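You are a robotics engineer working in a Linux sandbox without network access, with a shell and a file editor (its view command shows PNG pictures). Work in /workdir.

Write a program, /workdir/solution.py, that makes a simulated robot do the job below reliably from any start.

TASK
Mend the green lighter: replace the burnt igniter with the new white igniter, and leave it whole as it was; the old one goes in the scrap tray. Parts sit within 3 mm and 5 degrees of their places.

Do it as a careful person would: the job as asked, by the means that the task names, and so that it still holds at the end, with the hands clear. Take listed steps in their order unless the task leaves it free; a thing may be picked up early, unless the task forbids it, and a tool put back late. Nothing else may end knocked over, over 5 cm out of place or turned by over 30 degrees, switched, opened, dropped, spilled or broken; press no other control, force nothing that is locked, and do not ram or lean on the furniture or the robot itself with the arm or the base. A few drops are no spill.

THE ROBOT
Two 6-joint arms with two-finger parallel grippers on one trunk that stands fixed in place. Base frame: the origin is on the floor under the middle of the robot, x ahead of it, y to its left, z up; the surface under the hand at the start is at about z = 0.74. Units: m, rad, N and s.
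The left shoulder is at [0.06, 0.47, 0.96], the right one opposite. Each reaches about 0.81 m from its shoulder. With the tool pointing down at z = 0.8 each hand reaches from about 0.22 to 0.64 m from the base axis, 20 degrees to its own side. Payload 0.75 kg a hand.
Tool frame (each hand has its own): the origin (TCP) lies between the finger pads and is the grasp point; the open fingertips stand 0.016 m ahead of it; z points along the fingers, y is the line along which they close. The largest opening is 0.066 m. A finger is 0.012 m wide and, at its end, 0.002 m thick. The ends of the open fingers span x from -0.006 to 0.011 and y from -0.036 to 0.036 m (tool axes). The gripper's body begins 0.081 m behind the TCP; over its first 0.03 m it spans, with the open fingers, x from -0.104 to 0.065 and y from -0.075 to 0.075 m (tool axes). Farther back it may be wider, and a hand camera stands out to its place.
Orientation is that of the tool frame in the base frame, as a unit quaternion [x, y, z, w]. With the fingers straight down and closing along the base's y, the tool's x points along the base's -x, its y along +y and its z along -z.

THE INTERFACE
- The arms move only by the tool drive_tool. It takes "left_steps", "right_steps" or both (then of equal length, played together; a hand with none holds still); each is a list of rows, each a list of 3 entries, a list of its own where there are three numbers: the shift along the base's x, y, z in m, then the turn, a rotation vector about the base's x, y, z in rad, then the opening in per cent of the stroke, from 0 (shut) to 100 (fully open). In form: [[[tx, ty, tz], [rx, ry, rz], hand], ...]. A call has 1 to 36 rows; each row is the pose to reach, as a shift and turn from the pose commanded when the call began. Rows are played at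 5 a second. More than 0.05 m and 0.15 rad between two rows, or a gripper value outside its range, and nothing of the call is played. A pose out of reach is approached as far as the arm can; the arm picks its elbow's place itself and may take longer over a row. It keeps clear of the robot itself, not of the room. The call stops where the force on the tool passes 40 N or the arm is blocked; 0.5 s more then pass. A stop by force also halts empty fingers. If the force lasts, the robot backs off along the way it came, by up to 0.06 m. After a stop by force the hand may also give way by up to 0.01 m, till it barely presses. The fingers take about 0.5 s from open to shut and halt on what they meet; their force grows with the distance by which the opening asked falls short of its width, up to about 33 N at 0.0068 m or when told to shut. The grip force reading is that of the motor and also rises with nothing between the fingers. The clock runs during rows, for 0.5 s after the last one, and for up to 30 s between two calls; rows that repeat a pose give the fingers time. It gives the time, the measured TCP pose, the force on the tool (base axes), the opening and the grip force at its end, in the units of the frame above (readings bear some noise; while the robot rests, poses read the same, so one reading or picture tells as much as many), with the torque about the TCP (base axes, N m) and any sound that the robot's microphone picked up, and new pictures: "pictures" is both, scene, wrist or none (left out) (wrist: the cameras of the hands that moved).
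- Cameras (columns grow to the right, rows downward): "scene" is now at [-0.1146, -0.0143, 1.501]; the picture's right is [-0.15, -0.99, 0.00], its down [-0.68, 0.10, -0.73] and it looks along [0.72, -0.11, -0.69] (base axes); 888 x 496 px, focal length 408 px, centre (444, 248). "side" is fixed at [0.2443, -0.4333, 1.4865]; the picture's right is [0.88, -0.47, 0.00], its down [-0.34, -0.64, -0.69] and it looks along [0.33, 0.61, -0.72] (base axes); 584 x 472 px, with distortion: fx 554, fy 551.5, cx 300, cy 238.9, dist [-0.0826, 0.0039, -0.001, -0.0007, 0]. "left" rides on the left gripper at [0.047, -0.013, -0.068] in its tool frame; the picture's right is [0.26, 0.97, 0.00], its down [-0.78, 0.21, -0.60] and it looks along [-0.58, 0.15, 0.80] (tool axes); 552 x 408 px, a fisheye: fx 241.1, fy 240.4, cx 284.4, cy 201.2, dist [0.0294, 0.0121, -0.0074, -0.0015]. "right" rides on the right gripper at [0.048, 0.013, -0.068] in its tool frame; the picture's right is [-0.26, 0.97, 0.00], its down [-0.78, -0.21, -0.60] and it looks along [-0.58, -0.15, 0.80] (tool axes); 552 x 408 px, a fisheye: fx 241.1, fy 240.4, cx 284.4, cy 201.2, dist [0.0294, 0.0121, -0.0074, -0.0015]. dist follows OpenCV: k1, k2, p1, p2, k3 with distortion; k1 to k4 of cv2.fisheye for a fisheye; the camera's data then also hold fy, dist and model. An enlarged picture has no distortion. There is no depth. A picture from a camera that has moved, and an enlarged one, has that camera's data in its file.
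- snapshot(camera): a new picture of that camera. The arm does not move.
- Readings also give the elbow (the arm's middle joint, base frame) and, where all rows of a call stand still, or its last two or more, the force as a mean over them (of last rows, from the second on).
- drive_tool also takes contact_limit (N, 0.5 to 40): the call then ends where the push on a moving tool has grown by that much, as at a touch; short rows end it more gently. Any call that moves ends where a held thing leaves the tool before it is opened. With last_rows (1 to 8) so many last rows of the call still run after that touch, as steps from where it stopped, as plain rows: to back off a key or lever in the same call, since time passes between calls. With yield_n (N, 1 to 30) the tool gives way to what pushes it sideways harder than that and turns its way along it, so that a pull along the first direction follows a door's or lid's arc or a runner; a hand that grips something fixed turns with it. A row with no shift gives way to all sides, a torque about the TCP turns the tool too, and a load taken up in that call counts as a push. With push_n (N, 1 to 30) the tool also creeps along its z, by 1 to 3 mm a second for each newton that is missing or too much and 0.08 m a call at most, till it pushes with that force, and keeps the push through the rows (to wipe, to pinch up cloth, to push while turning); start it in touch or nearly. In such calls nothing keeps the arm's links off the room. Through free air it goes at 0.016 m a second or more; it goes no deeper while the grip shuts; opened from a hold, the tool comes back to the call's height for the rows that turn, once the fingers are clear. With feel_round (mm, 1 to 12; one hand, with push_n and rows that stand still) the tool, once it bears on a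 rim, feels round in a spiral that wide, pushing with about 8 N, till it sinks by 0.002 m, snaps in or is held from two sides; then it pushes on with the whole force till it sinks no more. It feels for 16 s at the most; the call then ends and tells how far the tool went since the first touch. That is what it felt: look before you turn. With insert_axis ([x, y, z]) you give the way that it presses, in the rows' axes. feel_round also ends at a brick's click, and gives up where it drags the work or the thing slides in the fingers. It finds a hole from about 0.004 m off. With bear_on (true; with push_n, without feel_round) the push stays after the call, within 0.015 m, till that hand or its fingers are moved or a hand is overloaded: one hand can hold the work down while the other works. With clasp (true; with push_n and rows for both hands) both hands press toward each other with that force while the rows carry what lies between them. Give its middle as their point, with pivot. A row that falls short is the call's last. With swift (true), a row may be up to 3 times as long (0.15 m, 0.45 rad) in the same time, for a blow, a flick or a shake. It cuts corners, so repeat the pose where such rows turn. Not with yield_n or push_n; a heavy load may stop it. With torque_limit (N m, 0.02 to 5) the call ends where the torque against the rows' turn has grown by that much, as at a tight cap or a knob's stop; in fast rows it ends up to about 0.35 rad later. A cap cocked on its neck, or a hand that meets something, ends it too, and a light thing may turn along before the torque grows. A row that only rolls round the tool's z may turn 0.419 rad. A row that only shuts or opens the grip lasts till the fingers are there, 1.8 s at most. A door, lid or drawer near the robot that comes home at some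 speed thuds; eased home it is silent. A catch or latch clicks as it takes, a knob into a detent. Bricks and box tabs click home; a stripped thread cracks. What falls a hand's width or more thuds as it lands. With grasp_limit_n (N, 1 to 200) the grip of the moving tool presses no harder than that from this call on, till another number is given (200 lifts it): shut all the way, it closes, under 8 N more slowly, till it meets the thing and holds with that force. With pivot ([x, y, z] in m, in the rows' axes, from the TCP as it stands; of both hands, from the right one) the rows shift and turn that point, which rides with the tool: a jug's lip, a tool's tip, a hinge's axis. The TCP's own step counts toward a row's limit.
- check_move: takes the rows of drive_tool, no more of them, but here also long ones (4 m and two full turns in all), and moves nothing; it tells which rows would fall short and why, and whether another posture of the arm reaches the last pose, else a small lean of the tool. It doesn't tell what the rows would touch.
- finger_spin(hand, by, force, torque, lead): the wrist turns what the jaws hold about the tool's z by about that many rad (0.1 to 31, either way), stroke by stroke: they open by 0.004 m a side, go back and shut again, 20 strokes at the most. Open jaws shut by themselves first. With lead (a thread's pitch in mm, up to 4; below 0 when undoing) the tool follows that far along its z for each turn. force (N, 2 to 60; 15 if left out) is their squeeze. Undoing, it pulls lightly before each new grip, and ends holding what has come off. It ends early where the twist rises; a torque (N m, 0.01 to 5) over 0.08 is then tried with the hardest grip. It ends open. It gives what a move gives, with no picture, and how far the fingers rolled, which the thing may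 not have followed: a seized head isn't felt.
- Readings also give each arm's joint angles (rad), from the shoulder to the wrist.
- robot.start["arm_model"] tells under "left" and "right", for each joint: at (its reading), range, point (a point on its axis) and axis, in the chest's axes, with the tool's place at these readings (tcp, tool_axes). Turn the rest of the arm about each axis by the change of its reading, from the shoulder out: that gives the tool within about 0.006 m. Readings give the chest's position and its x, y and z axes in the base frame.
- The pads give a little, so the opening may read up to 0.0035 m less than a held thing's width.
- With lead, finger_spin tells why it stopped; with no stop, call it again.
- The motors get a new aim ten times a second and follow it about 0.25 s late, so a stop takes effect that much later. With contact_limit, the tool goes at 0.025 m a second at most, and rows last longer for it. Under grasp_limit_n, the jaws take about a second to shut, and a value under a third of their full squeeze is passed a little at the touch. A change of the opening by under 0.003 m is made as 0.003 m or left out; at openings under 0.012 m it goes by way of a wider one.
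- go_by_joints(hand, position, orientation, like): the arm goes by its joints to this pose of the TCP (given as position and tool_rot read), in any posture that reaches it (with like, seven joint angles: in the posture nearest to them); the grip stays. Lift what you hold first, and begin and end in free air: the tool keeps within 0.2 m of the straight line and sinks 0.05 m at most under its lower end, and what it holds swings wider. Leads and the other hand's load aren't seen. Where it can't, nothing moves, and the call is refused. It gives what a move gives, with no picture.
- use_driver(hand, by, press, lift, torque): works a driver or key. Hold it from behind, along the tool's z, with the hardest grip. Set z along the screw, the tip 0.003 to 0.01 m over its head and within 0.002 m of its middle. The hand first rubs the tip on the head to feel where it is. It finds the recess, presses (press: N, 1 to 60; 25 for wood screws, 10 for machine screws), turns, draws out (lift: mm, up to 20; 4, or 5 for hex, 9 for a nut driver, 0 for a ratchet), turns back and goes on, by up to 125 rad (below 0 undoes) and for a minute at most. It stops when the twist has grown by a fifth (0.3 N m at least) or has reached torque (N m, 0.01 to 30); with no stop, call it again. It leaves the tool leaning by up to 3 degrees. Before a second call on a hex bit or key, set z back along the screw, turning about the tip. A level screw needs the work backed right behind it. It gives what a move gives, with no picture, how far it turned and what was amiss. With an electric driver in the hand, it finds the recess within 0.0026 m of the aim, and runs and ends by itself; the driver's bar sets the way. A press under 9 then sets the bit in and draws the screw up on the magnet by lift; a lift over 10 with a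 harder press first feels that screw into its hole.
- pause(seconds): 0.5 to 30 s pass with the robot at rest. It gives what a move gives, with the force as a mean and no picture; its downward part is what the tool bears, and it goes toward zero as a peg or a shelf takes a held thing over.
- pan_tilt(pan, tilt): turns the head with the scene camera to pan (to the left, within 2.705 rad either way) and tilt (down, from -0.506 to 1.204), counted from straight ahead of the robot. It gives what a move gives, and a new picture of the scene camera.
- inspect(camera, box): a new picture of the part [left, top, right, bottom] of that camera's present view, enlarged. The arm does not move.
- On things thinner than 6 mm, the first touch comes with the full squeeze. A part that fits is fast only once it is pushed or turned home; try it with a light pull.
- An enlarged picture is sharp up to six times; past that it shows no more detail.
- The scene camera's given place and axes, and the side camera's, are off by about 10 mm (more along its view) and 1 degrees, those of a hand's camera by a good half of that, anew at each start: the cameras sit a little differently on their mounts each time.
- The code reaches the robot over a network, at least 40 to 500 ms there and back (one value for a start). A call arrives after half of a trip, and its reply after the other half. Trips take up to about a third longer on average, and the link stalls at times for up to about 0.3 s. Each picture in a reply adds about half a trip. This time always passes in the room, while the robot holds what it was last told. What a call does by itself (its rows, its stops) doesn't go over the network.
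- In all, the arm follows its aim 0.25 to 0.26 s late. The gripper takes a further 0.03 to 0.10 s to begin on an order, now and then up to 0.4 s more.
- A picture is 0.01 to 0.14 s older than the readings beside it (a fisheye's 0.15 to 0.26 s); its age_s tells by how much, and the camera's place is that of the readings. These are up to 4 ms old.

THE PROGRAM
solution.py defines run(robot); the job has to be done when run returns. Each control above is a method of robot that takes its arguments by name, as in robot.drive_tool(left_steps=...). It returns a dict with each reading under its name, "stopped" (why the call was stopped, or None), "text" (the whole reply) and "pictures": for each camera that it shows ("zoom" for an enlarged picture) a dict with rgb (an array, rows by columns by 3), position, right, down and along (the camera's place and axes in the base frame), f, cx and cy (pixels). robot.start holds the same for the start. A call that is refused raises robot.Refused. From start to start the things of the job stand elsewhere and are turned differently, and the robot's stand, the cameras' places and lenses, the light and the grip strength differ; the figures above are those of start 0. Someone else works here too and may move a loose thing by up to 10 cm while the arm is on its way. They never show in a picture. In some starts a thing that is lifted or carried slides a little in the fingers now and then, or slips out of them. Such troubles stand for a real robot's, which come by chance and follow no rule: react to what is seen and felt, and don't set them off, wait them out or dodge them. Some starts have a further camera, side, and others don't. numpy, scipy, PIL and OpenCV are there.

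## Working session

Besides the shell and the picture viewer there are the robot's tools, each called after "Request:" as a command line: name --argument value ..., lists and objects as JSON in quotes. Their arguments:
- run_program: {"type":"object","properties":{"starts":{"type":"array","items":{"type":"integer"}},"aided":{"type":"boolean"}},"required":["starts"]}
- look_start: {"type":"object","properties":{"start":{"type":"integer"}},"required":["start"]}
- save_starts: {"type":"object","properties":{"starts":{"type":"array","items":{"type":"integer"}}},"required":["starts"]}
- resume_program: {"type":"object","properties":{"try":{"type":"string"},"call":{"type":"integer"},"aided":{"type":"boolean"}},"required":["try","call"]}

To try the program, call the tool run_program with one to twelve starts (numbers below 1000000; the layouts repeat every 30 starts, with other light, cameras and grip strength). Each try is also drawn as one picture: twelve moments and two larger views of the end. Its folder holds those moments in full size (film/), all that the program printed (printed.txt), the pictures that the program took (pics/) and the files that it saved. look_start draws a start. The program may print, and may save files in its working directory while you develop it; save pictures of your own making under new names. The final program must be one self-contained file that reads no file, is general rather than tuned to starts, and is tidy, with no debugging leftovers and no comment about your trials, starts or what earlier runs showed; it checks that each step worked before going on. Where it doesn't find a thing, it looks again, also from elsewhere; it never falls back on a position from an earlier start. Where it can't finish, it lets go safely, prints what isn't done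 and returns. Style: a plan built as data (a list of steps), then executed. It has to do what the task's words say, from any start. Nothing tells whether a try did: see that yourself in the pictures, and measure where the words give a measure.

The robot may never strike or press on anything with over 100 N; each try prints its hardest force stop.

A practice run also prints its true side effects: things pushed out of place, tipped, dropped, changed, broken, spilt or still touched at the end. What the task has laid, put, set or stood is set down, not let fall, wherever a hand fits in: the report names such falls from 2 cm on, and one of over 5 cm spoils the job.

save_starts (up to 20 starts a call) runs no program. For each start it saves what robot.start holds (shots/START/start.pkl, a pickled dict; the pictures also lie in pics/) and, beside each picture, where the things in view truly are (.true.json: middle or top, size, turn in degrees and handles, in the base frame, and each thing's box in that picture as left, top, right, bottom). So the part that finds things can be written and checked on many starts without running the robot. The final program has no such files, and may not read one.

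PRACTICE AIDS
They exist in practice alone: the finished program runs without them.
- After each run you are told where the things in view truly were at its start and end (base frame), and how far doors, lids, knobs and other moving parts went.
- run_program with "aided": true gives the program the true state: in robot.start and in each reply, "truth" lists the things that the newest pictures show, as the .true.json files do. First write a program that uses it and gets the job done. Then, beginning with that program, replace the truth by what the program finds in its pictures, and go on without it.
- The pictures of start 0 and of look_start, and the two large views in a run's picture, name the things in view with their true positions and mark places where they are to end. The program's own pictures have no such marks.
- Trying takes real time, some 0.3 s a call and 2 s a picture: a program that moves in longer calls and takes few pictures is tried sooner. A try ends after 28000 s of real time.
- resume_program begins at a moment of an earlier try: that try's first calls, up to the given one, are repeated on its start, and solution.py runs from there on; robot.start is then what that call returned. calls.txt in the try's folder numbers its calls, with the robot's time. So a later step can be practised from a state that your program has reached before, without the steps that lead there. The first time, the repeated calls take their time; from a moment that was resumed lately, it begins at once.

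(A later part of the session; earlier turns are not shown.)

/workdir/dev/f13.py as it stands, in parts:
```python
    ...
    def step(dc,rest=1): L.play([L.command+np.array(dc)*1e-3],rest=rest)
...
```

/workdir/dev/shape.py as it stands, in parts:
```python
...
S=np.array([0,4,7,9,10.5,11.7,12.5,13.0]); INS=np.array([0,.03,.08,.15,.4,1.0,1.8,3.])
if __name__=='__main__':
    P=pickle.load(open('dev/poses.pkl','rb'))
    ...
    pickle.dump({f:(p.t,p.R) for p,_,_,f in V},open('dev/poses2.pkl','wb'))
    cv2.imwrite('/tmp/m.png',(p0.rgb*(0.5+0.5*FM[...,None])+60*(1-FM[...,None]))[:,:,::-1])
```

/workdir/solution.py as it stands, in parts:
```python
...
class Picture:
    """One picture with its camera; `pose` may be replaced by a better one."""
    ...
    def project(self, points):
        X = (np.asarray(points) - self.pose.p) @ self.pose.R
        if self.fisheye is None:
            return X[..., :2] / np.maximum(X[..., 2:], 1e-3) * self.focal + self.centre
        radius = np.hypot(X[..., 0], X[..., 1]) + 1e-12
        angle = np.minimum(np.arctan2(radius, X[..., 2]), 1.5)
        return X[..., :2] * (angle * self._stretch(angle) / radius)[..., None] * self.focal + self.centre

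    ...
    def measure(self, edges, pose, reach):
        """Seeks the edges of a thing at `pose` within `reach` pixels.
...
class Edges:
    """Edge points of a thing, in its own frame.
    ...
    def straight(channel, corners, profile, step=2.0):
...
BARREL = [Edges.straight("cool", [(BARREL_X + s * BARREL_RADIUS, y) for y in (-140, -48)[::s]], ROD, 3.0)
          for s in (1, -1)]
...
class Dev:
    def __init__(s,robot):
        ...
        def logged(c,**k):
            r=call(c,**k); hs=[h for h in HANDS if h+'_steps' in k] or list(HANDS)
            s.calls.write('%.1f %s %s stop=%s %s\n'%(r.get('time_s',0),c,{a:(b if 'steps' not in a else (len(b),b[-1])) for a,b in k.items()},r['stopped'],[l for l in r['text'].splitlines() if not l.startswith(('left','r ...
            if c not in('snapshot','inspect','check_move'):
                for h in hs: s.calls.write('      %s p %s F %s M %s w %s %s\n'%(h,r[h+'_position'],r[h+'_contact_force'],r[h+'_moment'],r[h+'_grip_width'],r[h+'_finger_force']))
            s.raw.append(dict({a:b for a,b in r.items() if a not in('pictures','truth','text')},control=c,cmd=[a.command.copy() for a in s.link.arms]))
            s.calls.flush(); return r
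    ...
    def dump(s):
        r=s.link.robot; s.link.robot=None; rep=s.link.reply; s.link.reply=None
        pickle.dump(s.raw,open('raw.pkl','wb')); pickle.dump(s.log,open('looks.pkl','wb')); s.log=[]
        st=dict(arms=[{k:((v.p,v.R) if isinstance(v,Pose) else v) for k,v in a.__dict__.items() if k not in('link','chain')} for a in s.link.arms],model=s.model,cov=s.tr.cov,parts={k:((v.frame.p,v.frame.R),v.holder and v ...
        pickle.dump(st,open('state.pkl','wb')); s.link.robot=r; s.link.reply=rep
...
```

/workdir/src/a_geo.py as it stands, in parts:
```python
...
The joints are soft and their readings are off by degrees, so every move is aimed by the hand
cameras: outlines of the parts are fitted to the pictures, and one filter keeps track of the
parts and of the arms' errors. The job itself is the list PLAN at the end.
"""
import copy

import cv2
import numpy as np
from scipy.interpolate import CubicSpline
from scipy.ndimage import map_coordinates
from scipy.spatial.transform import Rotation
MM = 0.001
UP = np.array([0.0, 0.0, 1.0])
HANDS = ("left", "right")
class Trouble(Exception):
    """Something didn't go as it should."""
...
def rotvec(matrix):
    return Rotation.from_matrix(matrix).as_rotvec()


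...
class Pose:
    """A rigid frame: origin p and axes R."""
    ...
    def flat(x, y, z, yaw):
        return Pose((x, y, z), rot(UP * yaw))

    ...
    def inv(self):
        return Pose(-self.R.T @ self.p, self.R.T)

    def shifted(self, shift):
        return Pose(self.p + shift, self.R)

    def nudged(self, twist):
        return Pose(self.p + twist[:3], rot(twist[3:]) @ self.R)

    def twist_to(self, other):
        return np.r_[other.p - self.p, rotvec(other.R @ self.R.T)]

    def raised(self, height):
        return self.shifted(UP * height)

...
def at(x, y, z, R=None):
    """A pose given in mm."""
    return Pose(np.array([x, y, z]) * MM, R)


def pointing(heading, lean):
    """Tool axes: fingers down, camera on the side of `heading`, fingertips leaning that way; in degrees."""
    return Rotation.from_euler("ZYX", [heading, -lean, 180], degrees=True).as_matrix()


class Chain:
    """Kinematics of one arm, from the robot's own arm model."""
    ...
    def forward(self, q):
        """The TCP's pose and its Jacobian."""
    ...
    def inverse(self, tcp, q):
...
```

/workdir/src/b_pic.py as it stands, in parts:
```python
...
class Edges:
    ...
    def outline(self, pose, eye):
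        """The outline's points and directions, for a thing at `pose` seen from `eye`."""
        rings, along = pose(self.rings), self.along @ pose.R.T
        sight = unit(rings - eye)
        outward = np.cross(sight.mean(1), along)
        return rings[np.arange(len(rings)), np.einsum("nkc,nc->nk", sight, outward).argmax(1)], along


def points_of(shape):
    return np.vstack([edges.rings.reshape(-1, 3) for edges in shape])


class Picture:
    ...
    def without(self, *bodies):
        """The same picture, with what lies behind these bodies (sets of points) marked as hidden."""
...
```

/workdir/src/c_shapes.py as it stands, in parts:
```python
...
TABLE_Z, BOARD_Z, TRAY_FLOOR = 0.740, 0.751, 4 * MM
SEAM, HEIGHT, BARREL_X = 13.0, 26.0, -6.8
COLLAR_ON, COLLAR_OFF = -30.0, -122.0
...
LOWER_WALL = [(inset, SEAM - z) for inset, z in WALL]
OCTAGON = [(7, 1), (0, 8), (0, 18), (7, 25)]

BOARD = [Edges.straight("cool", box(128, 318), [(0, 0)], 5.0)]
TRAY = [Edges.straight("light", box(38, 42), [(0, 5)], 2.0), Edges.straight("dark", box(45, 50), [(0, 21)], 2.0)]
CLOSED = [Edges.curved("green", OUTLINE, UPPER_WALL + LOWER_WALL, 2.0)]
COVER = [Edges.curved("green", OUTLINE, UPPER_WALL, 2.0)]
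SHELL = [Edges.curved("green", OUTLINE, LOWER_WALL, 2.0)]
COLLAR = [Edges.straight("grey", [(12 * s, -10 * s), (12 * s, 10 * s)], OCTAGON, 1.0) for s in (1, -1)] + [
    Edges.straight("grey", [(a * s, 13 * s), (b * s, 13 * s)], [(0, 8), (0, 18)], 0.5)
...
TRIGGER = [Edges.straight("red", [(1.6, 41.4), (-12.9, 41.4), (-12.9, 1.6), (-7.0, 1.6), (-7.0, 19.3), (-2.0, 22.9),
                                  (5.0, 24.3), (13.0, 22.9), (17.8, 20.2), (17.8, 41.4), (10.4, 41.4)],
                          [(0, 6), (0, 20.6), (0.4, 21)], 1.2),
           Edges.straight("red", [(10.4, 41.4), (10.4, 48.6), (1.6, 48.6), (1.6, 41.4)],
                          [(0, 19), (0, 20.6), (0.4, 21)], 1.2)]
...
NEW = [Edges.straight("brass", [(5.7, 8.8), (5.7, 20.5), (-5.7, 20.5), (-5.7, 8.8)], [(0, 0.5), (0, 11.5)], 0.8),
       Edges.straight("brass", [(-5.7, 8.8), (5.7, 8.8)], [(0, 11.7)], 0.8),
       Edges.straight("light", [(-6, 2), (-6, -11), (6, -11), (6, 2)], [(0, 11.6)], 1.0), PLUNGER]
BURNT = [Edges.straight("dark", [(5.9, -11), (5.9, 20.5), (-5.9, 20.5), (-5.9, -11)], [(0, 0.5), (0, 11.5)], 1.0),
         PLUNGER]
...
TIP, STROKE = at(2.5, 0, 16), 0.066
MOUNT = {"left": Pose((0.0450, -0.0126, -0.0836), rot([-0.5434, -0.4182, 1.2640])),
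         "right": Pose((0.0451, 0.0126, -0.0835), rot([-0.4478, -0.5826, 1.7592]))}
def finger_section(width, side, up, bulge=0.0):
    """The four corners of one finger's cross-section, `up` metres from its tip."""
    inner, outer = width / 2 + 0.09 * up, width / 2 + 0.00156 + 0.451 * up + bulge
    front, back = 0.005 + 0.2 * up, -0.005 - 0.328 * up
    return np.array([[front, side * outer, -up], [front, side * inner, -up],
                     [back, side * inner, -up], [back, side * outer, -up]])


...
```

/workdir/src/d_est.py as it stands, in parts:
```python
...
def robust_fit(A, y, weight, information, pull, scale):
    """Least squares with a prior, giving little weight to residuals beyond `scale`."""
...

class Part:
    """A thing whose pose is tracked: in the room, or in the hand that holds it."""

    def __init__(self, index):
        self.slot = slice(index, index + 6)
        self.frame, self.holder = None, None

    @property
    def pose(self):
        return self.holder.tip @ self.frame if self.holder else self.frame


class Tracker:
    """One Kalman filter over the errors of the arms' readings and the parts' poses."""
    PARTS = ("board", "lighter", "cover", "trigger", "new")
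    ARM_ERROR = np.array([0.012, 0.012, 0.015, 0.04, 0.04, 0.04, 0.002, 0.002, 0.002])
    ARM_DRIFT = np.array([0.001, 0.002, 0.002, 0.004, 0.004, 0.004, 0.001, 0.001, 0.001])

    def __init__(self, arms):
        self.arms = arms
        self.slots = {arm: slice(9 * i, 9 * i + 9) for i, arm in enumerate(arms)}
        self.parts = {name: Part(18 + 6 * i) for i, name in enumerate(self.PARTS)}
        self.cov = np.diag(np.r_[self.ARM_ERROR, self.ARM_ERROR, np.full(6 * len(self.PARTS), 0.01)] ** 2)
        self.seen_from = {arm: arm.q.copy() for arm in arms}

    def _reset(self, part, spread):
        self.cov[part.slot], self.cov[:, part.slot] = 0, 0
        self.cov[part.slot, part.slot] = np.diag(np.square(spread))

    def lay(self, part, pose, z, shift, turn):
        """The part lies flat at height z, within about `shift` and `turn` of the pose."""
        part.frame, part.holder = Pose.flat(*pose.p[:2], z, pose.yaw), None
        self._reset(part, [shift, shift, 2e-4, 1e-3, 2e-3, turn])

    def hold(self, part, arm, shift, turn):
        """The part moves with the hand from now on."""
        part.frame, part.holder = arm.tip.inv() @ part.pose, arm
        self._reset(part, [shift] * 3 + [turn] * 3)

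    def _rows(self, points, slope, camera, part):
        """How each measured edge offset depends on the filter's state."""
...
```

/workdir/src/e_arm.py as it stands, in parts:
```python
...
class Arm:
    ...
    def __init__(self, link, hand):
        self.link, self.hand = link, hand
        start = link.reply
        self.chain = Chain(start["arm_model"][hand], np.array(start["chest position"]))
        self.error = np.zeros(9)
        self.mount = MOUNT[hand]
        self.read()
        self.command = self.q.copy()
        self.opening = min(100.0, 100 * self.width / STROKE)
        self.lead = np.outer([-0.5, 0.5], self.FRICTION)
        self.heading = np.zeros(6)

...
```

```bash
cd /workdir; cp -r src old/src2; python3 - <<'E'
import re
s=open('src/c_shapes.py').read()
s=s.replace('''OCTAGON = [(7, 1), (0, 8), (0, 18), (7, 25)]
''','''OCTAGON = [(7, 1), (0, 8), (0, 18), (7, 25)]
ROD = [(5 - 5 * np.cos(a), SEAM + 5 * np.sin(a)) for a in np.linspace(-1.5, 1.5, 21)]
''')
s=s.replace('''COLLAR = [Edges''','''BARREL = [Edges.straight("cool", [(BARREL_X + 5 * s, y) for y in (-104, -48)[::s]], ROD, 2.0) for s in (1, -1)]
COLLAR = [Edges''')
open('src/c_shapes.py','w').write(s)
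s=open('src/d_est.py').read()
s=s[:s.index('class Part:')]+'''class Part:
    """A thing whose pose is tracked: in the room, or relative to the hand or the part that bears it.

    `foot` is the height of its underside in its own frame, and `seat` its place in the lighter.
    """

    def __init__(self, name, shape, grip=None, foot=0.0, seat=None):
        self.name, self.shape, self.grip, self.foot, self.seat = name, shape, grip, foot * MM, seat
        self.frame, self.bearer = None, None

    @property
    def pose(self):
        return self.bearer.pose @ self.frame if self.bearer else self.frame

    @property
    def held(self):
        return isinstance(self.bearer, Arm)

    @property
    def body(self):
        return self.pose(points_of(self.shape))

    def attach(self, bearer, pose):
        self.frame, self.bearer = bearer.pose.inv() @ pose, bearer


class Tracker:
    """One Kalman filter over the errors of the arms' readings and the parts' poses."""
    ARM_ERROR = np.array([0.012, 0.012, 0.015, 0.04, 0.04, 0.04, 0.002, 0.002, 0.002])
    ARM_DRIFT = np.array([0.001, 0.002, 0.002, 0.004, 0.004, 0.004, 0.001, 0.001, 0.001])

    def __init__(self, arms, parts):
        self.arms, self.parts = arms, parts
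        self.slots = {arm: slice(9 * i, 9 * i + 9) for i, arm in enumerate(arms)}
        self.slots.update({part: slice(18 + 6 * i, 24 + 6 * i) for i, part in enumerate(parts)})
        self.cov = np.diag(np.r_[self.ARM_ERROR, self.ARM_ERROR, np.full(6 * len(parts), 0.01)] ** 2)
        self.seen_from = {arm: arm.q.copy() for arm in arms}

    def _reset(self, part, spread):
        slot = self.slots[part]
        self.cov[slot], self.cov[:, slot] = 0, 0
        self.cov[slot, slot] = np.diag(np.square(spread))

    def lay(self, part, pose, floor, shift=0.003, turn=0.03):
        """The part lies flat on a floor at this height, within about `shift` and `turn` of the pose."""
        part.frame, part.bearer = Pose.flat(*pose.p[:2], floor - part.foot, pose.yaw), None
        self._reset(part, [shift, shift, 2e-4, 1e-3, 2e-3, turn])

    def hold(self, part, arm):
        """The part moves with the hand from now on."""
        part.attach(arm, part.pose)
        self._reset(part, [0.001] * 3 + [0.02] * 3)

    def loosen(self, part, shift):
        """The part may have moved by about this much, on its floor or between the pads."""
        free = np.outer(UP, UP) if not part.held else np.outer(part.bearer.pose.R[:, 1], part.bearer.pose.R[:, 1])
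        size = np.ptp(points_of(part.shape), axis=0).max()
        slot = self.slots[part]
        self.cov[slot, slot] += block_diag((np.eye(3) - free) * shift ** 2, free * (2 * shift / size) ** 2)

    def _rows(self, points, slope, camera, part):
        """How each measured edge offset depends on the filter's state."""
        A = np.zeros((len(points), len(self.cov)))
        A[:, self.slots[part]] = np.c_[slope, np.cross(points - part.pose.p, slope)]
        for arm, sign in [(camera, -1)] + [(part.bearer, 1)] * part.held:
            tcp, J = arm.chain.forward(arm.q + arm.error[:6])
            A[:, self.slots[arm]] += sign * np.c_[np.c_[slope, np.cross(points - tcp.p, slope)] @ J, slope]
        return A

    def _apply(self, x):
        for part in self.parts:
            twist = x[self.slots[part]].reshape(2, 3)
            if part.held:
                part.frame = part.frame.nudged((twist @ part.bearer.pose.R).ravel())
            elif part.frame and not part.bearer:
                part.frame = part.frame.nudged(twist.ravel())
        for arm in self.arms:
            arm.error = arm.error + x[self.slots[arm]]

    def fit(self, camera, picture, part, reach, least):
        """Fits the part to a picture of this arm's camera, seeking its edges within `reach` pixels.

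        Says whether at least the share `least` of the edges in view was found; if not, nothing is changed.
        """
        for arm in self.arms:
            moved = min(np.abs(arm.q - self.seen_from[arm]).max(), 1.0)
            self.cov[self.slots[arm], self.slots[arm]] += np.diag(self.ARM_DRIFT ** 2) * (0.01 + moved)
            self.seen_from[arm] = arm.q.copy()
        errors, frames = [arm.error for arm in self.arms], [other.frame for other in self.parts]
        information, change = np.linalg.inv(self.cov), np.zeros(len(self.cov))
        for r in [r for r in (48, 34, 24, 16, 11, 8, 6, 4, 3) if r <= reach] + [2, 2]:
            picture.pose = camera.pose @ camera.mount
            measured = [picture.measure(edges, part.pose, r) for edges in part.shape]
            points, slope, off, found = map(np.concatenate, zip(*measured))
            A = self._rows(points, slope, camera, part)
            x, total = robust_fit(A, off, found * 1.0, information, -information @ change, r)
            self._apply(x)
            change += x
        good = np.sum(found & (np.abs(A @ x - off) < 1.0))
        self.quality = good / max(1, len(off)), good, change @ information @ change
        if good >= max(12, least * len(off)):
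            self.cov = np.linalg.inv(total)
            return True
        for arm, error in zip(self.arms, errors):
            arm.error = error
        for other, frame in zip(self.parts, frames):
            other.frame = frame
        return False
'''
open('src/e_est.py','w').write(s)
s=open('src/a_geo.py').read()
s=s.replace("import copy\n","import copy\nfrom collections import namedtuple\n").replace("from scipy.ndimage","from scipy.linalg import block_diag\nfrom scipy.ndimage").rstrip('\n')+'\n'
open('src/a_geo.py','w').write(s)
E
rm src/d_est.py src/e_arm.py
cat > src/d_arm.py <<'E'


# ---------------------------------------------------------------- the arms

class Arm:
    """One arm, steered joint by joint.

    Each joint comes to rest off its command by a part due to its load and a part due to friction
    against its last motion. Both are learnt from where the moves end, and added to the next commands.
    """
    COMPLIANCE = np.array([1 / 150, 1 / 200, 1 / 200, 0, 0, 0])
    SHOULDER = np.array([0, 1, 0, 0, 0, 0])
    LEAST_STEP = np.array([0.6, 0.5, 1.5, 1, 1, 1]) / 1000
    SCATTER = np.array([0.9, 1.6, 3, 4, 3.5, 4]) / 1000
    FRICTION = np.array([2.2, 22, 5, 0.5, 0.5, 0.5]) / 1000
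    FRICTION_DOUBT = np.array([0.7, 5, 2, 1, 1, 1]) / 1000
    LOAD_DOUBT = np.array([10, 15, 10, 40, 20, 40]) / 1000
    LOAD_DRIFT = np.array([8, 20, 20, 80, 30, 80]) / 1000

    def __init__(self, link, hand):
        self.link, self.hand = link, hand
        self.chain = Chain(link.reply["arm_model"][hand], np.array(link.reply["chest position"]))
        self.error, self.mount = np.zeros(9), MOUNT[hand]
        self.read()
        self.opening = min(self.width, STROKE)
        self.lag = np.c_[np.zeros(6), self.FRICTION]
        self.restart()

    def read(self):
        reply, hand = self.link.reply, self.hand
        tcp = Pose(reply[hand + "_position"], Rotation.from_quat(reply[hand + "_tool_rot"]).as_matrix())
        q = np.array(reply[hand + "_joint angles"])[Chain.JOINTS]
        here, J = self.chain.forward(q)
        weight = np.array([80, 80, 80, 0.3, 0.3, 0.3])
        self.q = q + np.linalg.solve(J.T * weight @ J + np.eye(6), J.T * weight @ here.twist_to(tcp))
        self.width = reply[hand + "_grip_width"]

    def restart(self):
        """At the start and after a stop, the robot's command is the pose that it reads."""
        self.command = self.q.copy()
        self.doubt = np.c_[self.LOAD_DOUBT, self.FRICTION_DOUBT][..., None] ** 2 * np.eye(2)

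    @property
    def pose(self):
        """The best estimate of where the fingertips truly are."""
        return (self.chain.forward(self.q + self.error[:6])[0] @ TIP).shifted(self.error[6:])

    @property
    def fingers(self):
        """The fingers, cut into convex pieces."""
        pose, heights, pieces = self.pose, np.arange(0, 0.085, 0.012), []
        for side in (-1, 1):
            cuts = [finger_section(self.width, side, up, 0.6 * max(0, up - 0.035)) for up in heights]
            pieces += [pose(np.vstack(pair)) for pair in zip(cuts, cuts[1:])]
        return pieces

    def joints_for(self, pose, near):
        """The readings at which the fingertips have this pose; None if it is out of reach."""
        tcp = pose.shifted(-self.error[6:]) @ TIP.inv()
        q = self.chain.inverse(tcp, near + self.error[:6])
        solved = np.abs(self.chain.forward(q)[0].twist_to(tcp)).max() < 1e-4
        q = q - self.error[:6]
        return q if solved and np.all((self.chain.range[:, 0] + 0.05 < q) & (q < self.chain.range[:, 1] - 0.05)) else None

    def play(self, commands, opening=None, rest=1):
        """Runs through joint commands, and then stands still for `rest` rows."""
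        self.opening = self.opening if opening is None else opening
        path = [self.command]
        for q in commands:
            gap = self.chain.forward(path[-1])[0].twist_to(self.chain.forward(q)[0])
            n = int(max(np.linalg.norm(gap[:3]) / 0.04, np.linalg.norm(gap[3:]) / 0.125)) + 1
            path += list(np.linspace(path[-1], q, n + 1)[1:])
        path = path[1:] + path[-1:] * rest
        for first in range(0, len(path), 36):
            origin, part = self.chain.forward(self.command)[0], path[first:first + 36]
            twists = [origin.twist_to(self.chain.forward(q)[0]).round(4) for q in part]
            rows = [[twist[:3].tolist(), twist[3:].tolist(), 100 * self.opening / STROKE] for twist in twists]
            self.link.call("drive_tool", **{self.hand + "_steps": rows})
            self.command = self.chain.inverse(origin.nudged(twists[-1]), part[-1])

    def move(self, goal, opening=None, free=True):
        """Takes the fingertips to a pose in a straight line; `free` says that nothing is touched on the way."""
        start, q0 = self.pose, self.q
        twist = start.twist_to(goal)
        n = int(max(np.linalg.norm(twist[:3]) / 0.025, np.linalg.norm(twist[3:]) / 0.11)) + 1
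        q, lead, heading, commands = q0, self.command - q0, np.zeros(6), []
        for i in range(1, n + 1):
            target = self.joints_for(start.nudged(twist * i / n), q)
            if target is None:
                raise Trouble(f"the {self.hand} hand can't reach there")
            turns = np.abs(target - q) > self.LEAST_STEP
            heading = np.where(turns, np.sign(target - q), heading)
            lead = np.where(turns, self.lag[:, 0] + self.lag[:, 1] * heading, lead)
            q = np.where(turns, target, q)
            commands.append(q + lead)
        self.play(commands, opening)
        self.doubt[:, 0, 0] += (self.LOAD_DRIFT * np.abs(self.q - q0).max()) ** 2 + (0.2 * self.SCATTER) ** 2
        if free:
            self._learn(heading)

    def _learn(self, heading):
        """One Kalman step for each joint that was moved."""
        terms = np.c_[heading != 0, heading]
        spread = np.einsum("jab,jb->ja", self.doubt, terms)
        gain = spread / ((spread * terms).sum(1) + self.SCATTER ** 2)[:, None]
        self.lag += gain * (self.command - self.q - (self.lag * terms).sum(1))[:, None]
        self.doubt -= gain[:, :, None] * spread[:, None]

    def torques(self, force):
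        """The offset of the command with which the three big joints push this force."""
        return self.chain.forward(self.q)[1][:3].T @ force * self.COMPLIANCE

    def jaws(self, opening):
        self.play([self.command], opening, rest=4)


class Link:
    """The robot, with its last readings and the sounds heard."""

    def __init__(self, robot):
        self.robot, self.reply, self.sounds = robot, robot.start, []
        self.arms = [Arm(self, hand) for hand in HANDS]

    def call(self, control, **arguments):
        try:
            reply = getattr(self.robot, control)(**arguments)
        except self.robot.Refused as refusal:
            raise Trouble(f"{control} was refused: {refusal}") from None
        self.sounds += [line for line in reply["text"].splitlines() if line.startswith("heard")]
        if "left_position" in reply:
            self.reply = reply
            for arm in self.arms:
                arm.read()
        if reply["stopped"]:
            for arm in self.arms:
                arm.restart()
            raise Trouble(f"a move was stopped: {reply['stopped']}")
        return reply

    def heard(self, sound):
        return any(sound in line for line in self.sounds)
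E
cat > src/f_job.py <<'E'


# ---------------------------------------------------------------- the job

# Where the fingertips take a thing, in its frame; how thick it is there; how far the jaws open for it. In mm.
Grip = namedtuple("Grip", "point width opening")
BARREL_GRIP = Grip((BARREL_X, -44, 6), 9.7, 30)
IGNITER_GRIP, IGNITER_SEAT = Grip((0, -1, 6.8), 10.7, 22), at(6.2, 63.2, 9)
HEADING, LEAN = {"left": -90, "right": 90}, 24
REST = {"left": at(330, 340, 900, pointing(-90, LEAN)), "right": at(330, -300, 900, pointing(90, LEAN))}
HOVER, CRUISE_Z = 0.05, BOARD_Z + 0.034


class Job:
    """The robot's skills. Each can be run again after a failure, and goes on from how things then lie."""

    def __init__(self, robot):
        self.link = Link(robot)
        self.left, self.right = self.arms = self.link.arms
        self.board = Part("board", BOARD)
        self.tray = Part("scrap tray", TRAY)
        self.lighter = Part("lighter", CLOSED, Grip((-0.6, 52, 7), 48.5, 66))
        self.collar = Part("collar", COLLAR, Grip((0, 0, 8), 23.5, 41), 0, at(BARREL_X, COLLAR_ON, 0))
        self.cover = Part("cover", COVER, Grip((1.8, 22, 17), 50, 66), SEAM, Pose())
        self.trigger = Part("trigger", TRIGGER, Grip((2.45, 31, 16.5), 29.8, 41), 6, Pose())
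        self.burnt = Part("burnt igniter", BURNT, IGNITER_GRIP, 0, IGNITER_SEAT)
        self.new = Part("new igniter", NEW, IGNITER_GRIP, 0, IGNITER_SEAT)
        self.parts = [self.board, self.tray, self.lighter, self.collar, self.cover, self.trigger, self.burnt, self.new]
        self.tracker = Tracker(self.arms, self.parts)
        for part in (self.collar, self.cover, self.trigger, self.burnt):
            part.frame, part.bearer = part.seat, self.lighter
        self.places, self.grips = {}, {}

    # ------------------------------------------------------------ seeing

    def floor(self, point):
        """The height of the surface under a point."""
        for part, half, z in ((self.tray, (0.042, 0.047), BOARD_Z + TRAY_FLOOR), (self.board, (0.13, 0.32), BOARD_Z)):
            if part.frame and np.all(np.abs(part.pose.inv()(point)[:2]) < half):
                return z
        return TABLE_Z

    def floor_under(self, part, pose):
        return BOARD_Z if part in (self.board, self.tray) else self.floor(pose(points_of(part.shape).mean(0)))

    def lay(self, part, pose, **doubt):
        self.tracker.lay(part, pose, self.floor_under(part, pose), **doubt)

    def snapshot(self, arm):
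        return Picture(self.link.call("snapshot", camera=arm.hand)["pictures"][arm.hand])

    def view(self, arm, picture, part):
        """The picture without what the fingers, and other parts in them, hide of this part."""
        picture.pose = arm.pose @ arm.mount
        loads = [other.body for other in self.parts if other.bearer is arm and other is not part]
        return picture.without(*self.left.fingers, *self.right.fingers, *loads)

    def refit(self, arm, picture, part):
        """Corrects the pose of a part that is about where it is thought to be; says whether it is."""
        view = self.view(arm, picture, part)
        for shift, reach, least in ((0.001, 4, 0.7), (0.004, 11, 0.6), (0.008, 24, 0.6)):
            self.tracker.loosen(part, shift / (4 if part.held and reach == 4 else 1))
            if self.tracker.fit(arm, view, part, reach, least):
                return True
        return False

    def look(self, arm, *parts):
        picture = self.snapshot(arm)
        for part in parts:
            if not self.refit(arm, picture, part):
                raise Trouble(f"the {part.name} isn't where it should be")
        self.tracker.fit(arm, self.view(arm, picture, self.board), self.board, 6, 0.6)

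    def seek(self, picture, part, centre, radius):
        """Where the part lies in a picture, or None."""
        floor, pose = self.floor_under(part, Pose(centre)), None
        for _ in range(2):
            score, pose = picture.seek(part.shape, np.r_[centre[:2], floor - part.foot], radius)
            if floor == self.floor_under(part, pose):
                break
            floor = self.floor_under(part, pose)
        self.score = score
        return pose if score > 0.45 else None

    def find(self, arm, part):
        """Seeks a lying part all round the place where it was; says whether it was found."""
        picture, before = self.snapshot(arm), part.pose
        self.tracker.fit(arm, self.view(arm, picture, self.board), self.board, 11, 0.6)
        view = self.view(arm, picture, part)
        if part is self.cover:
            view = view.without(self.lighter.body)
        pose = self.seek(view, part, part.body.mean(0), 0.125)
        if pose:
            self.lay(part, pose)
            if self.refit(arm, picture, part):
                return True
            self.lay(part, before)
        return False

    def search(self, parts):
        """Seeks lying parts on the whole table with the head's camera."""
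        for arm in self.arms[::-1]:
            self.rest(arm)
        for pan in (0.0, 0.4, -0.4):
            picture = Picture(self.link.call("pan_tilt", pan=pan, tilt=0.85)["pictures"]["scene"])
            poses = {part: self.seek(picture, part, np.array([0.48, 0.05 + 0.4 * pan, 0]), 0.35) for part in parts}
            for part in filter(poses.get, parts):
                self.lay(part, poses[part], shift=0.03, turn=0.04)
            parts = [part for part in parts if not poses[part]]
            if not parts:
                return
        raise Trouble(f"the {parts[0].name} can't be found")

    def locate(self, arm, part, station):
        """Finds a lying part, from farther off if need be, and ends at `station()`, a pose that follows the part."""
        for attempt in range(2):
            for height in (0.0, 0.08, 0.16):
                arm.move(station().shifted(np.array([-0.3, 0, 1]) * height))
                if self.find(arm, part):
                    if np.linalg.norm(arm.pose.p - station().p) > 0.015:
                        arm.move(station())
                        self.look(arm, part)
                    return
            if attempt == 0:
                self.search([part])
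        raise Trouble(f"the {part.name} can't be made out")

    # ------------------------------------------------------------ handling

    def load(self, arm):
        return next((part for part in self.parts if part.bearer is arm), None)

    def rest(self, arm):
        if np.linalg.norm(arm.pose.p - REST[arm.hand].p) > 0.04:
            arm.move(REST[arm.hand])

    def alone(self, hand):
        """This hand's arm, once the other is out of its way."""
        arm, other = self.arms if hand == "left" else self.arms[::-1]
        self.rest(other)
        return arm

    def grasp(self, arm, part, grip):
        """The fingertips' pose for a grip, in the part's frame: the usual one, or else one within reach."""
        turned = abs(part.pose.yaw) > np.pi / 2
        for lean in (LEAN, 35, 12, 0):
            pose = at(*grip.point, pointing(HEADING[arm.hand] + 180 * turned, lean))
            if all(arm.joints_for((part.pose @ pose).raised(z), arm.q) is not None for z in (0, HOVER)):
                return pose
        raise Trouble(f"the {part.name} is out of reach")

    def holds(self, arm):
        return arm in self.grips and abs(arm.width - self.grips[arm].width * MM) < 3 * MM

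    def take(self, arm, part, grip=None):
        """Shuts the jaws on a part; one that sits in the lighter is aimed at by the lighter's outline."""
        grip, guide = grip or part.grip, part.bearer or part
        self.locate(arm, guide, lambda: (part.pose @ self.grasp(arm, part, grip)).raised(HOVER))
        grasp = self.grasp(arm, part, grip)
        arm.move((part.pose @ grasp).raised(0.026), grip.opening * MM)
        self.look(arm, guide)
        for _ in range(4):
            for height in (0.013, 0.004, 0.0):
                arm.move((part.pose @ grasp).raised(height))
            self.look(arm, guide)
            miss = part.pose.inv()(arm.pose.p) - grasp.p
            if np.all(np.abs(miss) < np.array([1.8, 2.5, 1.2]) * MM):
                break
        arm.jaws(0.0)
        self.grips[arm] = grip
        if not self.holds(arm):
            raise Trouble(f"the {part.name} isn't between the jaws")

    def carry(self, arm, pose, free=True):
        """Moves so that the part in the hand comes to this pose."""
        part = self.load(arm)
        arm.move(pose @ part.frame.inv(), free=free)
        if not self.holds(arm):
            raise Trouble(f"the {part.name} slipped out of the fingers")

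    def cruising(self, part, pose):
        return pose.raised(CRUISE_Z - part.foot - pose.p[2])

    def lift(self, arm):
        part = self.load(arm)
        start = part.pose
        for height in (0.004, 0.012):
            self.carry(arm, start.raised(height), free=False)
        self.carry(arm, self.cruising(part, start))

    def pick(self, arm, part):
        if part.bearer is not arm:
            self.take(arm, part)
            self.tracker.hold(part, arm)
            self.look(arm, part)
        self.lift(arm)

    def let_go(self, arm, opening):
        """Opens the jaws and rises from what they held."""
        self.grips.pop(arm, None)
        arm.jaws(opening * MM)
        start = arm.pose
        arm.move(start.raised(0.012), free=False)
        arm.move(start.raised(max(0.02, CRUISE_Z + 0.008 - start.p[2])))

    def lower(self, arm, place):
        """Sets the part in the hand down flat at a place, and lets go."""
        part = self.load(arm)
        pose = Pose.flat(*place.p[:2], self.floor_under(part, place) - part.foot, place.yaw)
        for height in (0.014, 0.005):
            self.carry(arm, pose.raised(height))
        for depth in (0.0015, 0.004, 0.007):
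            self.carry(arm, pose.raised(-depth), free=False)
            if part.pose.p[2] > pose.p[2] - depth + 0.0012:
                break
        self.lay(part, part.pose)
        self.let_go(arm, part.grip.opening)

    def set_down(self, arm, place):
        part = self.load(arm)
        self.carry(arm, self.cruising(part, place))
        self.look(arm, part)
        self.lower(arm, place)

    def strain(self, sense, sound):
        """The right hand pushes the collar along the barrel ever harder, and the left holds against it."""
        self.link.sounds.clear()
        bases, start = [arm.command for arm in self.arms], self.collar.pose.p - self.lighter.pose.p
        axis = sense * self.lighter.pose.R[:, 1]
        for force in range(4, 34, 3):
            for arm, base, sign in zip(self.arms, bases, (-1, 1)):
                arm.play([base + arm.torques(sign * force * axis)])
            if self.link.heard(sound) or (self.collar.pose.p - self.lighter.pose.p - start) @ axis > 0.02:
                break
        return bases

    def slide_collar(self, places):
        for y in places:
            self.carry(self.right, self.lighter.pose @ at(BARREL_X, y, 0.7), free=y < -50)

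    def hold_by_both_ends(self):
        self.take(self.alone("left"), self.lighter)
        self.take(self.right, self.collar)
        self.tracker.hold(self.lighter, self.left)
        self.tracker.hold(self.collar, self.right)
        self.look(self.left, self.lighter)

    def release_both_ends(self):
        y = self.lighter.pose.inv()(self.collar.pose.p)[1] / MM
        self.collar.frame, self.collar.bearer = at(BARREL_X, min(y, COLLAR_ON), 0), self.lighter
        self.let_go(self.right, self.collar.grip.opening)
        self.lay(self.lighter, self.lighter.pose)
        self.let_go(self.left, self.lighter.grip.opening)

    def regroup(self):
        """After a failure: sets down what the hands hold, and takes them clear of the work."""
        if self.collar.held:
            self.release_both_ends()
        for arm in self.arms[::-1]:
            part = self.load(arm)
            if part and self.holds(arm):
                self.lift(arm)
                self.carry(arm, self.cruising(part, self.places[part]))
                self.lower(arm, self.places[part])
            else:
                if part:
                    self.lay(part, part.pose)
                if arm in self.grips or arm.pose.p[2] < CRUISE_Z:
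                    self.let_go(arm, min(66, arm.width / MM + 12))

    # ------------------------------------------------------------ the steps

    def survey(self):
        """Finds the things, and how the hand cameras and the arms' readings are off."""
        things = [self.board, self.tray, self.lighter, self.new]
        self.search(things)
        for part in things[1:]:
            part.attach(self.board, part.pose)
        for hand, side in (("right", -1), ("left", 1)):
            arm = self.alone(hand)
            for offset, reach in (((-0.12, 0.18 * side, 0.19), 48), ((-0.10, 0.12 * side, 0.11), 24)):
                arm.move(Pose(self.board.pose.p + offset, REST[hand].R), STROKE)
                picture = self.snapshot(arm)
                arm.mount = find_mount(picture, hand, arm.width) or arm.mount
                if not self.tracker.fit(arm, self.view(arm, picture, self.board), self.board, reach, 0.5):
                    raise Trouble("the board can't be made out")
            if arm.mount is MOUNT[hand]:
                raise Trouble(f"the {hand} camera doesn't show the fingers")
        for part in things[1:]:
            self.lay(part, part.pose, shift=0.01)
        edge = self.board.body[:, 0].min()
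        bench = Pose.flat(min(0.36, edge - 0.065), -0.04, TABLE_Z, 0)
        self.places = {self.lighter: bench, self.cover: bench @ at(0, 230, 0), self.trigger: bench @ at(-65, -50, 0),
                       self.burnt: bench @ at(-65, -90, 0), self.new: bench @ at(-65, 120, 0)}

    def fetch_lighter(self):
        arm = self.alone("left")
        self.take(arm, self.lighter)
        self.places.setdefault("home", self.lighter.pose)
        self.tracker.hold(self.lighter, arm)
        self.look(arm, self.lighter)
        self.lift(arm)
        self.set_down(arm, self.places[self.lighter])
        self.look(arm, self.lighter)
        self.lighter.shape = CLOSED + BARREL

    def pull_collar(self):
        self.hold_by_both_ends()
        if self.lighter.pose.inv()(self.collar.pose.p)[1] > (COLLAR_ON - 10) * MM:
            bases = self.strain(-1, "pop")
            self.left.play([bases[0]])
        self.slide_collar((-70, -100, COLLAR_OFF))
        self.release_both_ends()
        if self.collar.frame.p[1] > (COLLAR_OFF + 15) * MM:
            raise Trouble("the collar doesn't come off")

    def pry_cover(self):
        """The right hand holds the barrel down while the left pulls at the cover's front."""
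        left, right, cover = self.left, self.right, self.cover
        if cover.bearer is not self.lighter:
            return
        self.take(self.alone("right"), self.lighter, BARREL_GRIP)
        right.play([right.command + 0.05 * Arm.SHOULDER])
        self.take(left, cover)
        cover.attach(left, cover.pose)
        self.link.sounds.clear()
        base = left.command
        for pull in np.arange(0.049, 0.125, 0.009):
            left.play([base - pull * Arm.SHOULDER])
            if self.link.heard("pop"):
                break
        else:
            left.play([base])
            cover.frame, cover.bearer = cover.seat, self.lighter
            raise Trouble("the cover doesn't come off")
        self.tracker.hold(cover, left)
        self.lighter.shape = SHELL + BARREL
        self.carry(left, self.cruising(cover, self.lighter.pose))
        self.let_go(right, BARREL_GRIP.opening)

    def put_aside(self, hand, name):
        arm, part = self.alone(hand), getattr(self, name)
        self.pick(arm, part)
        self.set_down(arm, self.places[part])
        self.look(arm, part)

    def scrap(self, hand, name):
        arm, part = self.alone(hand), getattr(self, name)
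        self.pick(arm, part)
        spot = lambda: Pose.flat(*self.tray.pose.p, 0) @ at(0, -4, 0)
        self.locate(arm, self.tray, lambda: self.cruising(part, spot()).raised(0.01) @ part.frame.inv())
        self.lower(arm, spot())
        self.look(arm, self.tray, part)
        if self.floor_under(part, part.pose) <= BOARD_Z:
            raise Trouble(f"the {part.name} isn't in the tray")

    def insert(self, arm, part, entry):
        """Lowers the part in the hand into its seat, which begins `entry` above it, and lets go."""
        seat = lambda: self.lighter.pose @ part.seat
        miss = lambda: seat().inv()(part.pose.p)
        for _ in range(5):
            self.carry(arm, seat().raised(entry + 0.009))
            self.look(arm, part, self.lighter)
            for _ in range(4):
                self.carry(arm, seat().raised(entry + 0.002))
                if np.linalg.norm(miss()[:2]) < 0.9 * MM:
                    break
                self.carry(arm, seat().raised(entry + 0.009))
            for height in np.linspace(entry, -0.001, int(entry / 0.003) + 2)[1:]:
                self.carry(arm, seat().raised(height), free=False)
            if miss()[2] < 1.8 * MM:
                part.frame, part.bearer = part.seat, self.lighter
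                return self.let_go(arm, part.grip.opening)
            self.carry(arm, part.pose.raised(0.006), free=False)
        raise Trouble(f"the {part.name} doesn't go into its seat")

    def fit(self, hand, name, entry):
        arm, part = self.alone(hand), getattr(self, name)
        self.pick(arm, part)
        self.locate(arm, self.lighter, lambda: self.cruising(part, self.lighter.pose @ part.seat) @ part.frame.inv())
        self.insert(arm, part, entry * MM)
        picture = self.snapshot(arm)
        self.tracker.lay(part, part.pose, part.pose.p[2] + part.foot)
        seen = self.refit(arm, picture, self.lighter) and self.refit(arm, picture, part)
        off = (self.lighter.pose @ part.seat).inv() @ part.pose
        self.off = off
        part.frame, part.bearer = part.seat, self.lighter
        if not seen or np.linalg.norm(off.p) > 2.5 * MM or off.angle > np.radians(4):
            raise Trouble(f"the {part.name} doesn't lie in its seat")

    def close_cover(self):
        arm, cover = self.alone("left"), self.cover
        self.pick(arm, cover)
        self.link.sounds.clear()
        behind = lambda: self.cruising(cover, self.lighter.pose @ at(0, 110, 0)) @ cover.frame.inv()
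        self.locate(arm, self.lighter, behind)
        self.carry(arm, self.cruising(cover, self.lighter.pose))
        self.insert(arm, cover, 9 * MM)
        self.lighter.shape = CLOSED + BARREL
        if not self.link.heard("snap"):
            self.press_cover(arm)

    def press_cover(self, arm):
        top = lambda: self.lighter.pose @ at(-2, 60, HEIGHT, pointing(HEADING[arm.hand], 0))
        arm.move(top().raised(0.025), 0.016)
        self.look(arm, self.lighter)
        for height in (0.008, 0.003):
            arm.move(top().raised(height))
        arm.move(top(), free=False)
        base = arm.command
        for force in range(4, 32, 3):
            arm.play([base + arm.torques(-force * UP)])
            if self.link.heard("snap"):
                break
        arm.play([base])
        self.let_go(arm, 16)
        if not self.link.heard("snap"):
            raise Trouble("the cover doesn't snap shut")

    def push_collar(self):
        self.hold_by_both_ends()
        self.link.sounds.clear()
        self.slide_collar((-80, -55, -48, -42, -37, -33))
        if not self.link.heard("snap"):
            for arm, base in zip(self.arms, self.strain(1, "snap")):
                arm.play([base])
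        self.release_both_ends()
        if not self.link.heard("snap"):
            raise Trouble("the collar doesn't snap on")
        self.collar.frame, self.lighter.shape = self.collar.seat, CLOSED

    def return_lighter(self):
        arm = self.alone("left")
        self.pick(arm, self.lighter)
        self.set_down(arm, self.places["home"])
        self.look(arm, self.lighter)

    def withdraw(self):
        for arm in self.arms:
            self.rest(arm)


# Each step: what it does, the skill, and the skill's arguments.
PLAN = [
    ("find the things", Job.survey),
    ("lay the lighter where both hands reach it", Job.fetch_lighter),
    ("pull the collar off the case", Job.pull_collar),
    ("pry the cover off", Job.pry_cover),
    ("put the cover aside", Job.put_aside, "left", "cover"),
    ("take the trigger out", Job.put_aside, "right", "trigger"),
    ("put the burnt igniter in the scrap tray", Job.scrap, "right", "burnt"),
    ("fit the new igniter", Job.fit, "left", "new", 4),
    ("fit the trigger", Job.fit, "right", "trigger", 7),
    ("close the cover", Job.close_cover),
    ("push the collar home", Job.push_collar),
    ("put the lighter back", Job.return_lighter),
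    ("take the hands clear", Job.withdraw),
]
ATTEMPTS = 4


def attempt(action, *arguments):
    """Runs an action; gives what went wrong, or None."""
    try:
        action(*arguments)
    except Trouble as trouble:
        return str(trouble)


def run(robot):
    job = Job(robot)
    for number, (title, skill, *arguments) in enumerate(PLAN):
        for _ in range(ATTEMPTS):
            trouble = attempt(skill, job, *arguments)
            if not trouble:
                break
            print(f"Trouble at '{title}': {trouble}.")
            any(not attempt(job.regroup) for _ in range(3))
        else:
            attempt(job.withdraw)
            print("Not done:", "; ".join(step[0] for step in PLAN[number:]))
            return
    print("The lighter is mended.")
E
cat > dev/h.py <<'E'


# ------------- dev harness
import pickle, os, time, io
np.set_printoptions(precision=2, suppress=True, linewidth=170)
def fmt(p): return '%s%s'%(np.round(p.p*1e3,1),np.round(np.degrees(rotvec(p.R)),1))
LOG=open('log.txt','w'); LOOKS=[]; NC=[0]; TRUTH={}; RAW=[]
def log(*a): print(*a,file=LOG,flush=True)
_call=Link.call
def call(s,c,**k):
    NC[0]+=1
    class Spy:
        Refused=s.robot.Refused
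        def __getattr__(_,n):
            def f(**kk):
                r=getattr(robot,n)(**kk); s.last=r; return r
            return f
    robot=s.robot; s.robot=Spy(); s.last=None
    try: return _call(s,c,**k)
    finally:
        s.robot=robot; r=s.last
        if r:
            for t in r.get('truth',[]):
                if 'centre' in t: TRUTH[t['name']]=t
            extra=[l[:150] for l in r['text'].splitlines() if not l.startswith(('left','right','chest','head','time','truth','pict'))]
            if c=='drive_tool':
                a=s.arms['right_steps' in k]; h=a.hand
                log('  #%d t%.0f %s n%d tip%s F%s w%.1f e%s %s'%(NC[0],r['time_s'],h[0].upper(),len(k[h+'_steps']),np.round(a.pose.p*1e3,1),np.round(r[h+'_contact_force']).astype(int),a.width*1e3,np.round((a.command-a.q)*1e3).astype(int),(r['stopped'] or '')+' '.join(extra)))
            elif c=='snapshot': s.pos=list(r['pictures'][k['camera']]['position']); s.n=NC[0]
Link.call=call
_move=Arm.move
def move(s,goal,opening=None,free=True):
    _move(s,goal,opening,free); log('       miss',np.round(goal.twist_to(s.pose)*[1e3,1e3,1e3,57.3,57.3,57.3],1),'' if free else 'touch')
Arm.move=move
_fit=Tracker.fit
def fit(s,a,pic,part,reach,least):
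    rel=a.pose.inv()@part.pose; t0=a.pose; ok=_fit(s,a,pic,part,reach,least); d=(a.pose@rel).twist_to(part.pose)*[1e3,1e3,1e3,57.3,57.3,57.3]
    log('    fit[%d] #%d %s %s%s r%d %s %.2f n%d chi%.0f d%s tipd%s'%(len(LOOKS),a.link.n,a.hand[0].upper(),part.name,'(held)'*part.held,reach,'ok' if ok else 'NO',*s.quality,np.round(d,1),np.round((a.pose.p-t0.p)*1e3,1)),fmt(part.pose) if ok and part.name!='board' else '')
    c=a.pose@a.mount
    LOOKS.append(dict(hand=a.hand,position=a.link.pos,n=a.link.n,cam=(c.p,c.R),clear=np.packbits(pic.clear),part=part.name,pose=(part.pose.p,part.pose.R),shape=[(e.channel,e.rings,e.along) for e in part.shape],truth=dict(TRUTH)))
    return ok
Tracker.fit=fit
_seek=Job.seek
def seek(s,pic,part,c,r):
    p=_seek(s,pic,part,c,r); log('    seek %s %.2f'%(part.name,s.score),fmt(p) if p else None); return p
Job.seek=seek
_mount=find_mount
def find_mount(p,h,w):
    m=_mount(p,h,w); log('    mount',h,m and fmt(MOUNT[h].inv()@m)); return m
def truth():
    log('   TRUTH',*['%s %s y%.0f t%.0f |'%(n[:9],np.round(np.array(t['centre'])*1e3).astype(int),t['yaw'],t['tilt']) for n,t in TRUTH.items() if 'board' not in n])
class Pk(pickle.Pickler):
    def persistent_id(s,o):
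        for n in ('Pose','Part','Arm','Link','Job','Tracker','Chain','Edges','Grip'):
            if o is globals()[n]: return n
class Up(pickle.Unpickler):
    def persistent_load(s,n): return globals()[n]
def save(job,name):
    l=job.link; keep=l.robot,l.reply,l.last; l.robot=l.reply=l.last=None
    Pk(open(name,'wb')).dump((job,NC[0])); l.robot,l.reply,l.last=keep
def load(robot,name):
    job,NC[0]=Up(open('/workdir/runs/'+name,'rb')).load(); job.link.robot=robot; job.link.reply=robot.start; return job
RESUME=None; LAST=99
def run(robot):
    job,first=(load(robot,'%s/state%d.pkl'%RESUME),RESUME[1]) if RESUME else (Job(robot),0)
    job.link.last=None; t0=time.process_time(); marks=[]
    try:
        for number,(title,skill,*arguments) in enumerate(PLAN):
            if number<first: continue
            save(job,'state%d.pkl'%number); marks.append('%d@%d'%(number,NC[0]))
            if number>LAST: break
            for _ in range(ATTEMPTS):
                log('=== %d %s (call %d)'%(number,title,NC[0]))
                trouble=attempt(skill,job,*arguments); truth()
                if hasattr(job,'off'): log('   off',fmt(job.off)); del job.off
                if not trouble: break
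                print('TROUBLE',number,'call',NC[0],trouble[:160]); log('!!! TROUBLE',trouble)
                for _ in range(3):
                    t=attempt(job.regroup)
                    if not t: break
                    print('  regroup:',t[:100]); log('!!! regroup',t)
            else:
                attempt(job.withdraw); print('NOT DONE',number); break
        else: print('MENDED')
    finally:
        pickle.dump(LOOKS,open('looks.pkl','wb')); print(*marks,'cpu %.0f'%(time.process_time()-t0))
E
cat > dev/mk.sh <<'E'
#!/bin/bash
# usage: mk.sh ['python lines']
cd /workdir; cat src/[a-f]_*.py dev/h.py > solution.py; for f in "$@"; do echo "$f" >> solution.py; done; python3 -m py_compile solution.py
E
cat > dev/ov.py <<'E'
"""python3 dev/ov.py run cols scale fit-idx...   (overlay of logged fits -> /tmp/m.png)"""
import sys,glob,json,pickle
for f in sorted(glob.glob('/workdir/src/[a-f]_*.py')): exec(open(f).read())
np.set_printoptions(precision=4, suppress=True, linewidth=170)
def load(run):
    dd=glob.glob('/workdir/runs/%s*'%run)[0]; L=pickle.load(open(dd+'/looks.pkl','rb')); J=[(f,json.load(open(f))) for f in sorted(glob.glob(dd+'/pics/*[t].json'))]; k=0
    for l in L:
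        for j in range(k,len(J)):
            if J[j][0].endswith(l['hand']+'.json') and np.allclose(J[j][1]['position'],l['position'],atol=1e-6): l['file']=J[j][0].replace('.json','.png'); l['data']=J[j][1]; k=j; break
    return L
def pic(l):
    p=Picture(dict(l['data'],rgb=cv2.imread(l['file'])[:,:,::-1])); p.pose=Pose(*l['cam']); p.clear=np.unpackbits(l['clear'])[:p.clear.size].reshape(p.clear.shape); return p
def shape(l): return [Edges(*e) for e in l['shape']]
def draw(p,sets,s=2,crop=True):
    im=cv2.resize(p.rgb.astype(np.uint8),None,fx=s,fy=s,interpolation=cv2.INTER_CUBIC); U=[]
    for shape,pose in sets:
        for e in shape:
            X,sl,off,f=p.measure(e,pose,2); U+=list(p.project(X))
            for u,o,ff in zip(p.project(X),off,f): cv2.circle(im,tuple(np.round(((u+0.5)*s-0.5)*8).astype(int).tolist()),8,(255,255,0) if ff and abs(o)<1 else (255,0,255),-1,cv2.LINE_AA,3)
    if crop and U:
        a=(np.maximum(np.min(U,0)-40,0)*s).astype(int); b=((np.max(U,0)+40)*s).astype(int); im=im[a[1]:b[1],a[0]:b[0]]
    return np.ascontiguousarray(im)
def top(p,pose,x0,x1,y0,y1,z,res):
    X,Y=np.meshgrid(np.arange(x1,x0,-res),np.arange(y1,y0,-res),indexing='ij')
    uv=p.project(pose(np.stack([X,Y,np.full_like(X,z,dtype=float)],-1)*MM)).astype(np.float32)
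    im=cv2.remap(p.rgb,uv[...,0],uv[...,1],cv2.INTER_CUBIC).clip(0,255).astype(np.uint8)
    for y in range(int(np.ceil(y0/10))*10,int(y1)+1,10): c=int((y1-y)/res); cv2.line(im,(c,0),(c,10),(255,255,0),1); cv2.putText(im,str(y),(c+2,22),0,0.4,(255,255,0),1)
    for x in range(int(np.ceil(x0/5))*5,int(x1)+1,5): r=int((x1-x)/res); cv2.line(im,(0,r),(10,r),(255,255,0),1); cv2.putText(im,str(x),(12,r+4),0,0.4,(255,255,0),1)
    return im
def sheet(ims,cols,out='/tmp/m.png'):
    h=max(i.shape[0] for i in ims); w=max(i.shape[1] for i in ims); ims=[np.pad(i,((0,h-i.shape[0]),(0,w-i.shape[1]),(0,0))) for i in ims]
    while len(ims)%cols: ims.append(ims[0]*0)
    cv2.imwrite(out,np.vstack([np.hstack(ims[i:i+cols]) for i in range(0,len(ims),cols)])[:,:,::-1])
if __name__=='__main__' and len(sys.argv)>4:
    L=load(sys.argv[1]); ims=[]
    for i in sys.argv[4:]:
        l=L[int(i.rstrip('f'))]; im=draw(pic(l),[(shape(l),Pose(*l['pose']))],float(sys.argv[3]),not i.endswith('f')); cv2.putText(im,i,(4,14),0,0.5,(0,255,255),1); ims.append(im)
    sheet(ims,int(sys.argv[2]))
E
bash dev/mk.sh 'ATTEMPTS=1'
```

```text
(no output)
```

Request:
run_program --starts '[1]' --aided true

```text
start 1: the program ran to its end; ended at 63 s after 30 calls; force stops 0; side effects: gl shell was pushed out of place; picture: runs/038_start1/film.png
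truly, at the start (base frame, m): white igniter middle [0.485, 0.284, 0.757], turned -90.0 degrees; green case cover middle [0.572, 0.202, 0.771], turned -90.0 degrees; nose collar middle [0.565, 0.116, 0.764], turned 88.0 degrees; scrap tray top [0.485, -0.135, 0.755], turned -90.0 degrees; scrap tray middle [0.485, -0.135, 0.762], turned -90.0 degrees; green lighter middle [0.572, 0.146, 0.76], turned -90.0 degrees; gas lighter board middle [0.555, 0.12, 0.745], turned -90.0 degrees
truly, at the end (base frame, m): white igniter middle [0.485, 0.284, 0.757], turned -90.0 degrees; red trigger middle [0.45, 0.068, 0.764], turned -94.0 degrees; green case cover middle [0.45, 0.099, 0.771], turned -94.0 degrees; nose collar middle [0.436, 0.013, 0.764], turned 82.0 degrees; scrap tray top [0.485, -0.135, 0.755], turned -90.0 degrees; scrap tray middle [0.485, -0.135, 0.762], turned -90.0 degrees; green lighter middle [0.445, 0.043, 0.76], turned -94.0 degrees; gas lighter board middle [0.555, 0.12, 0.745], turned -90.0 degrees
TROUBLE 1 call 26 a move was stopped: stopped in row 10 (left hand): the held thing left the tool; the commanded pose is now the measured one
NOT DONE 1
0@0 1@12 cpu 12
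```

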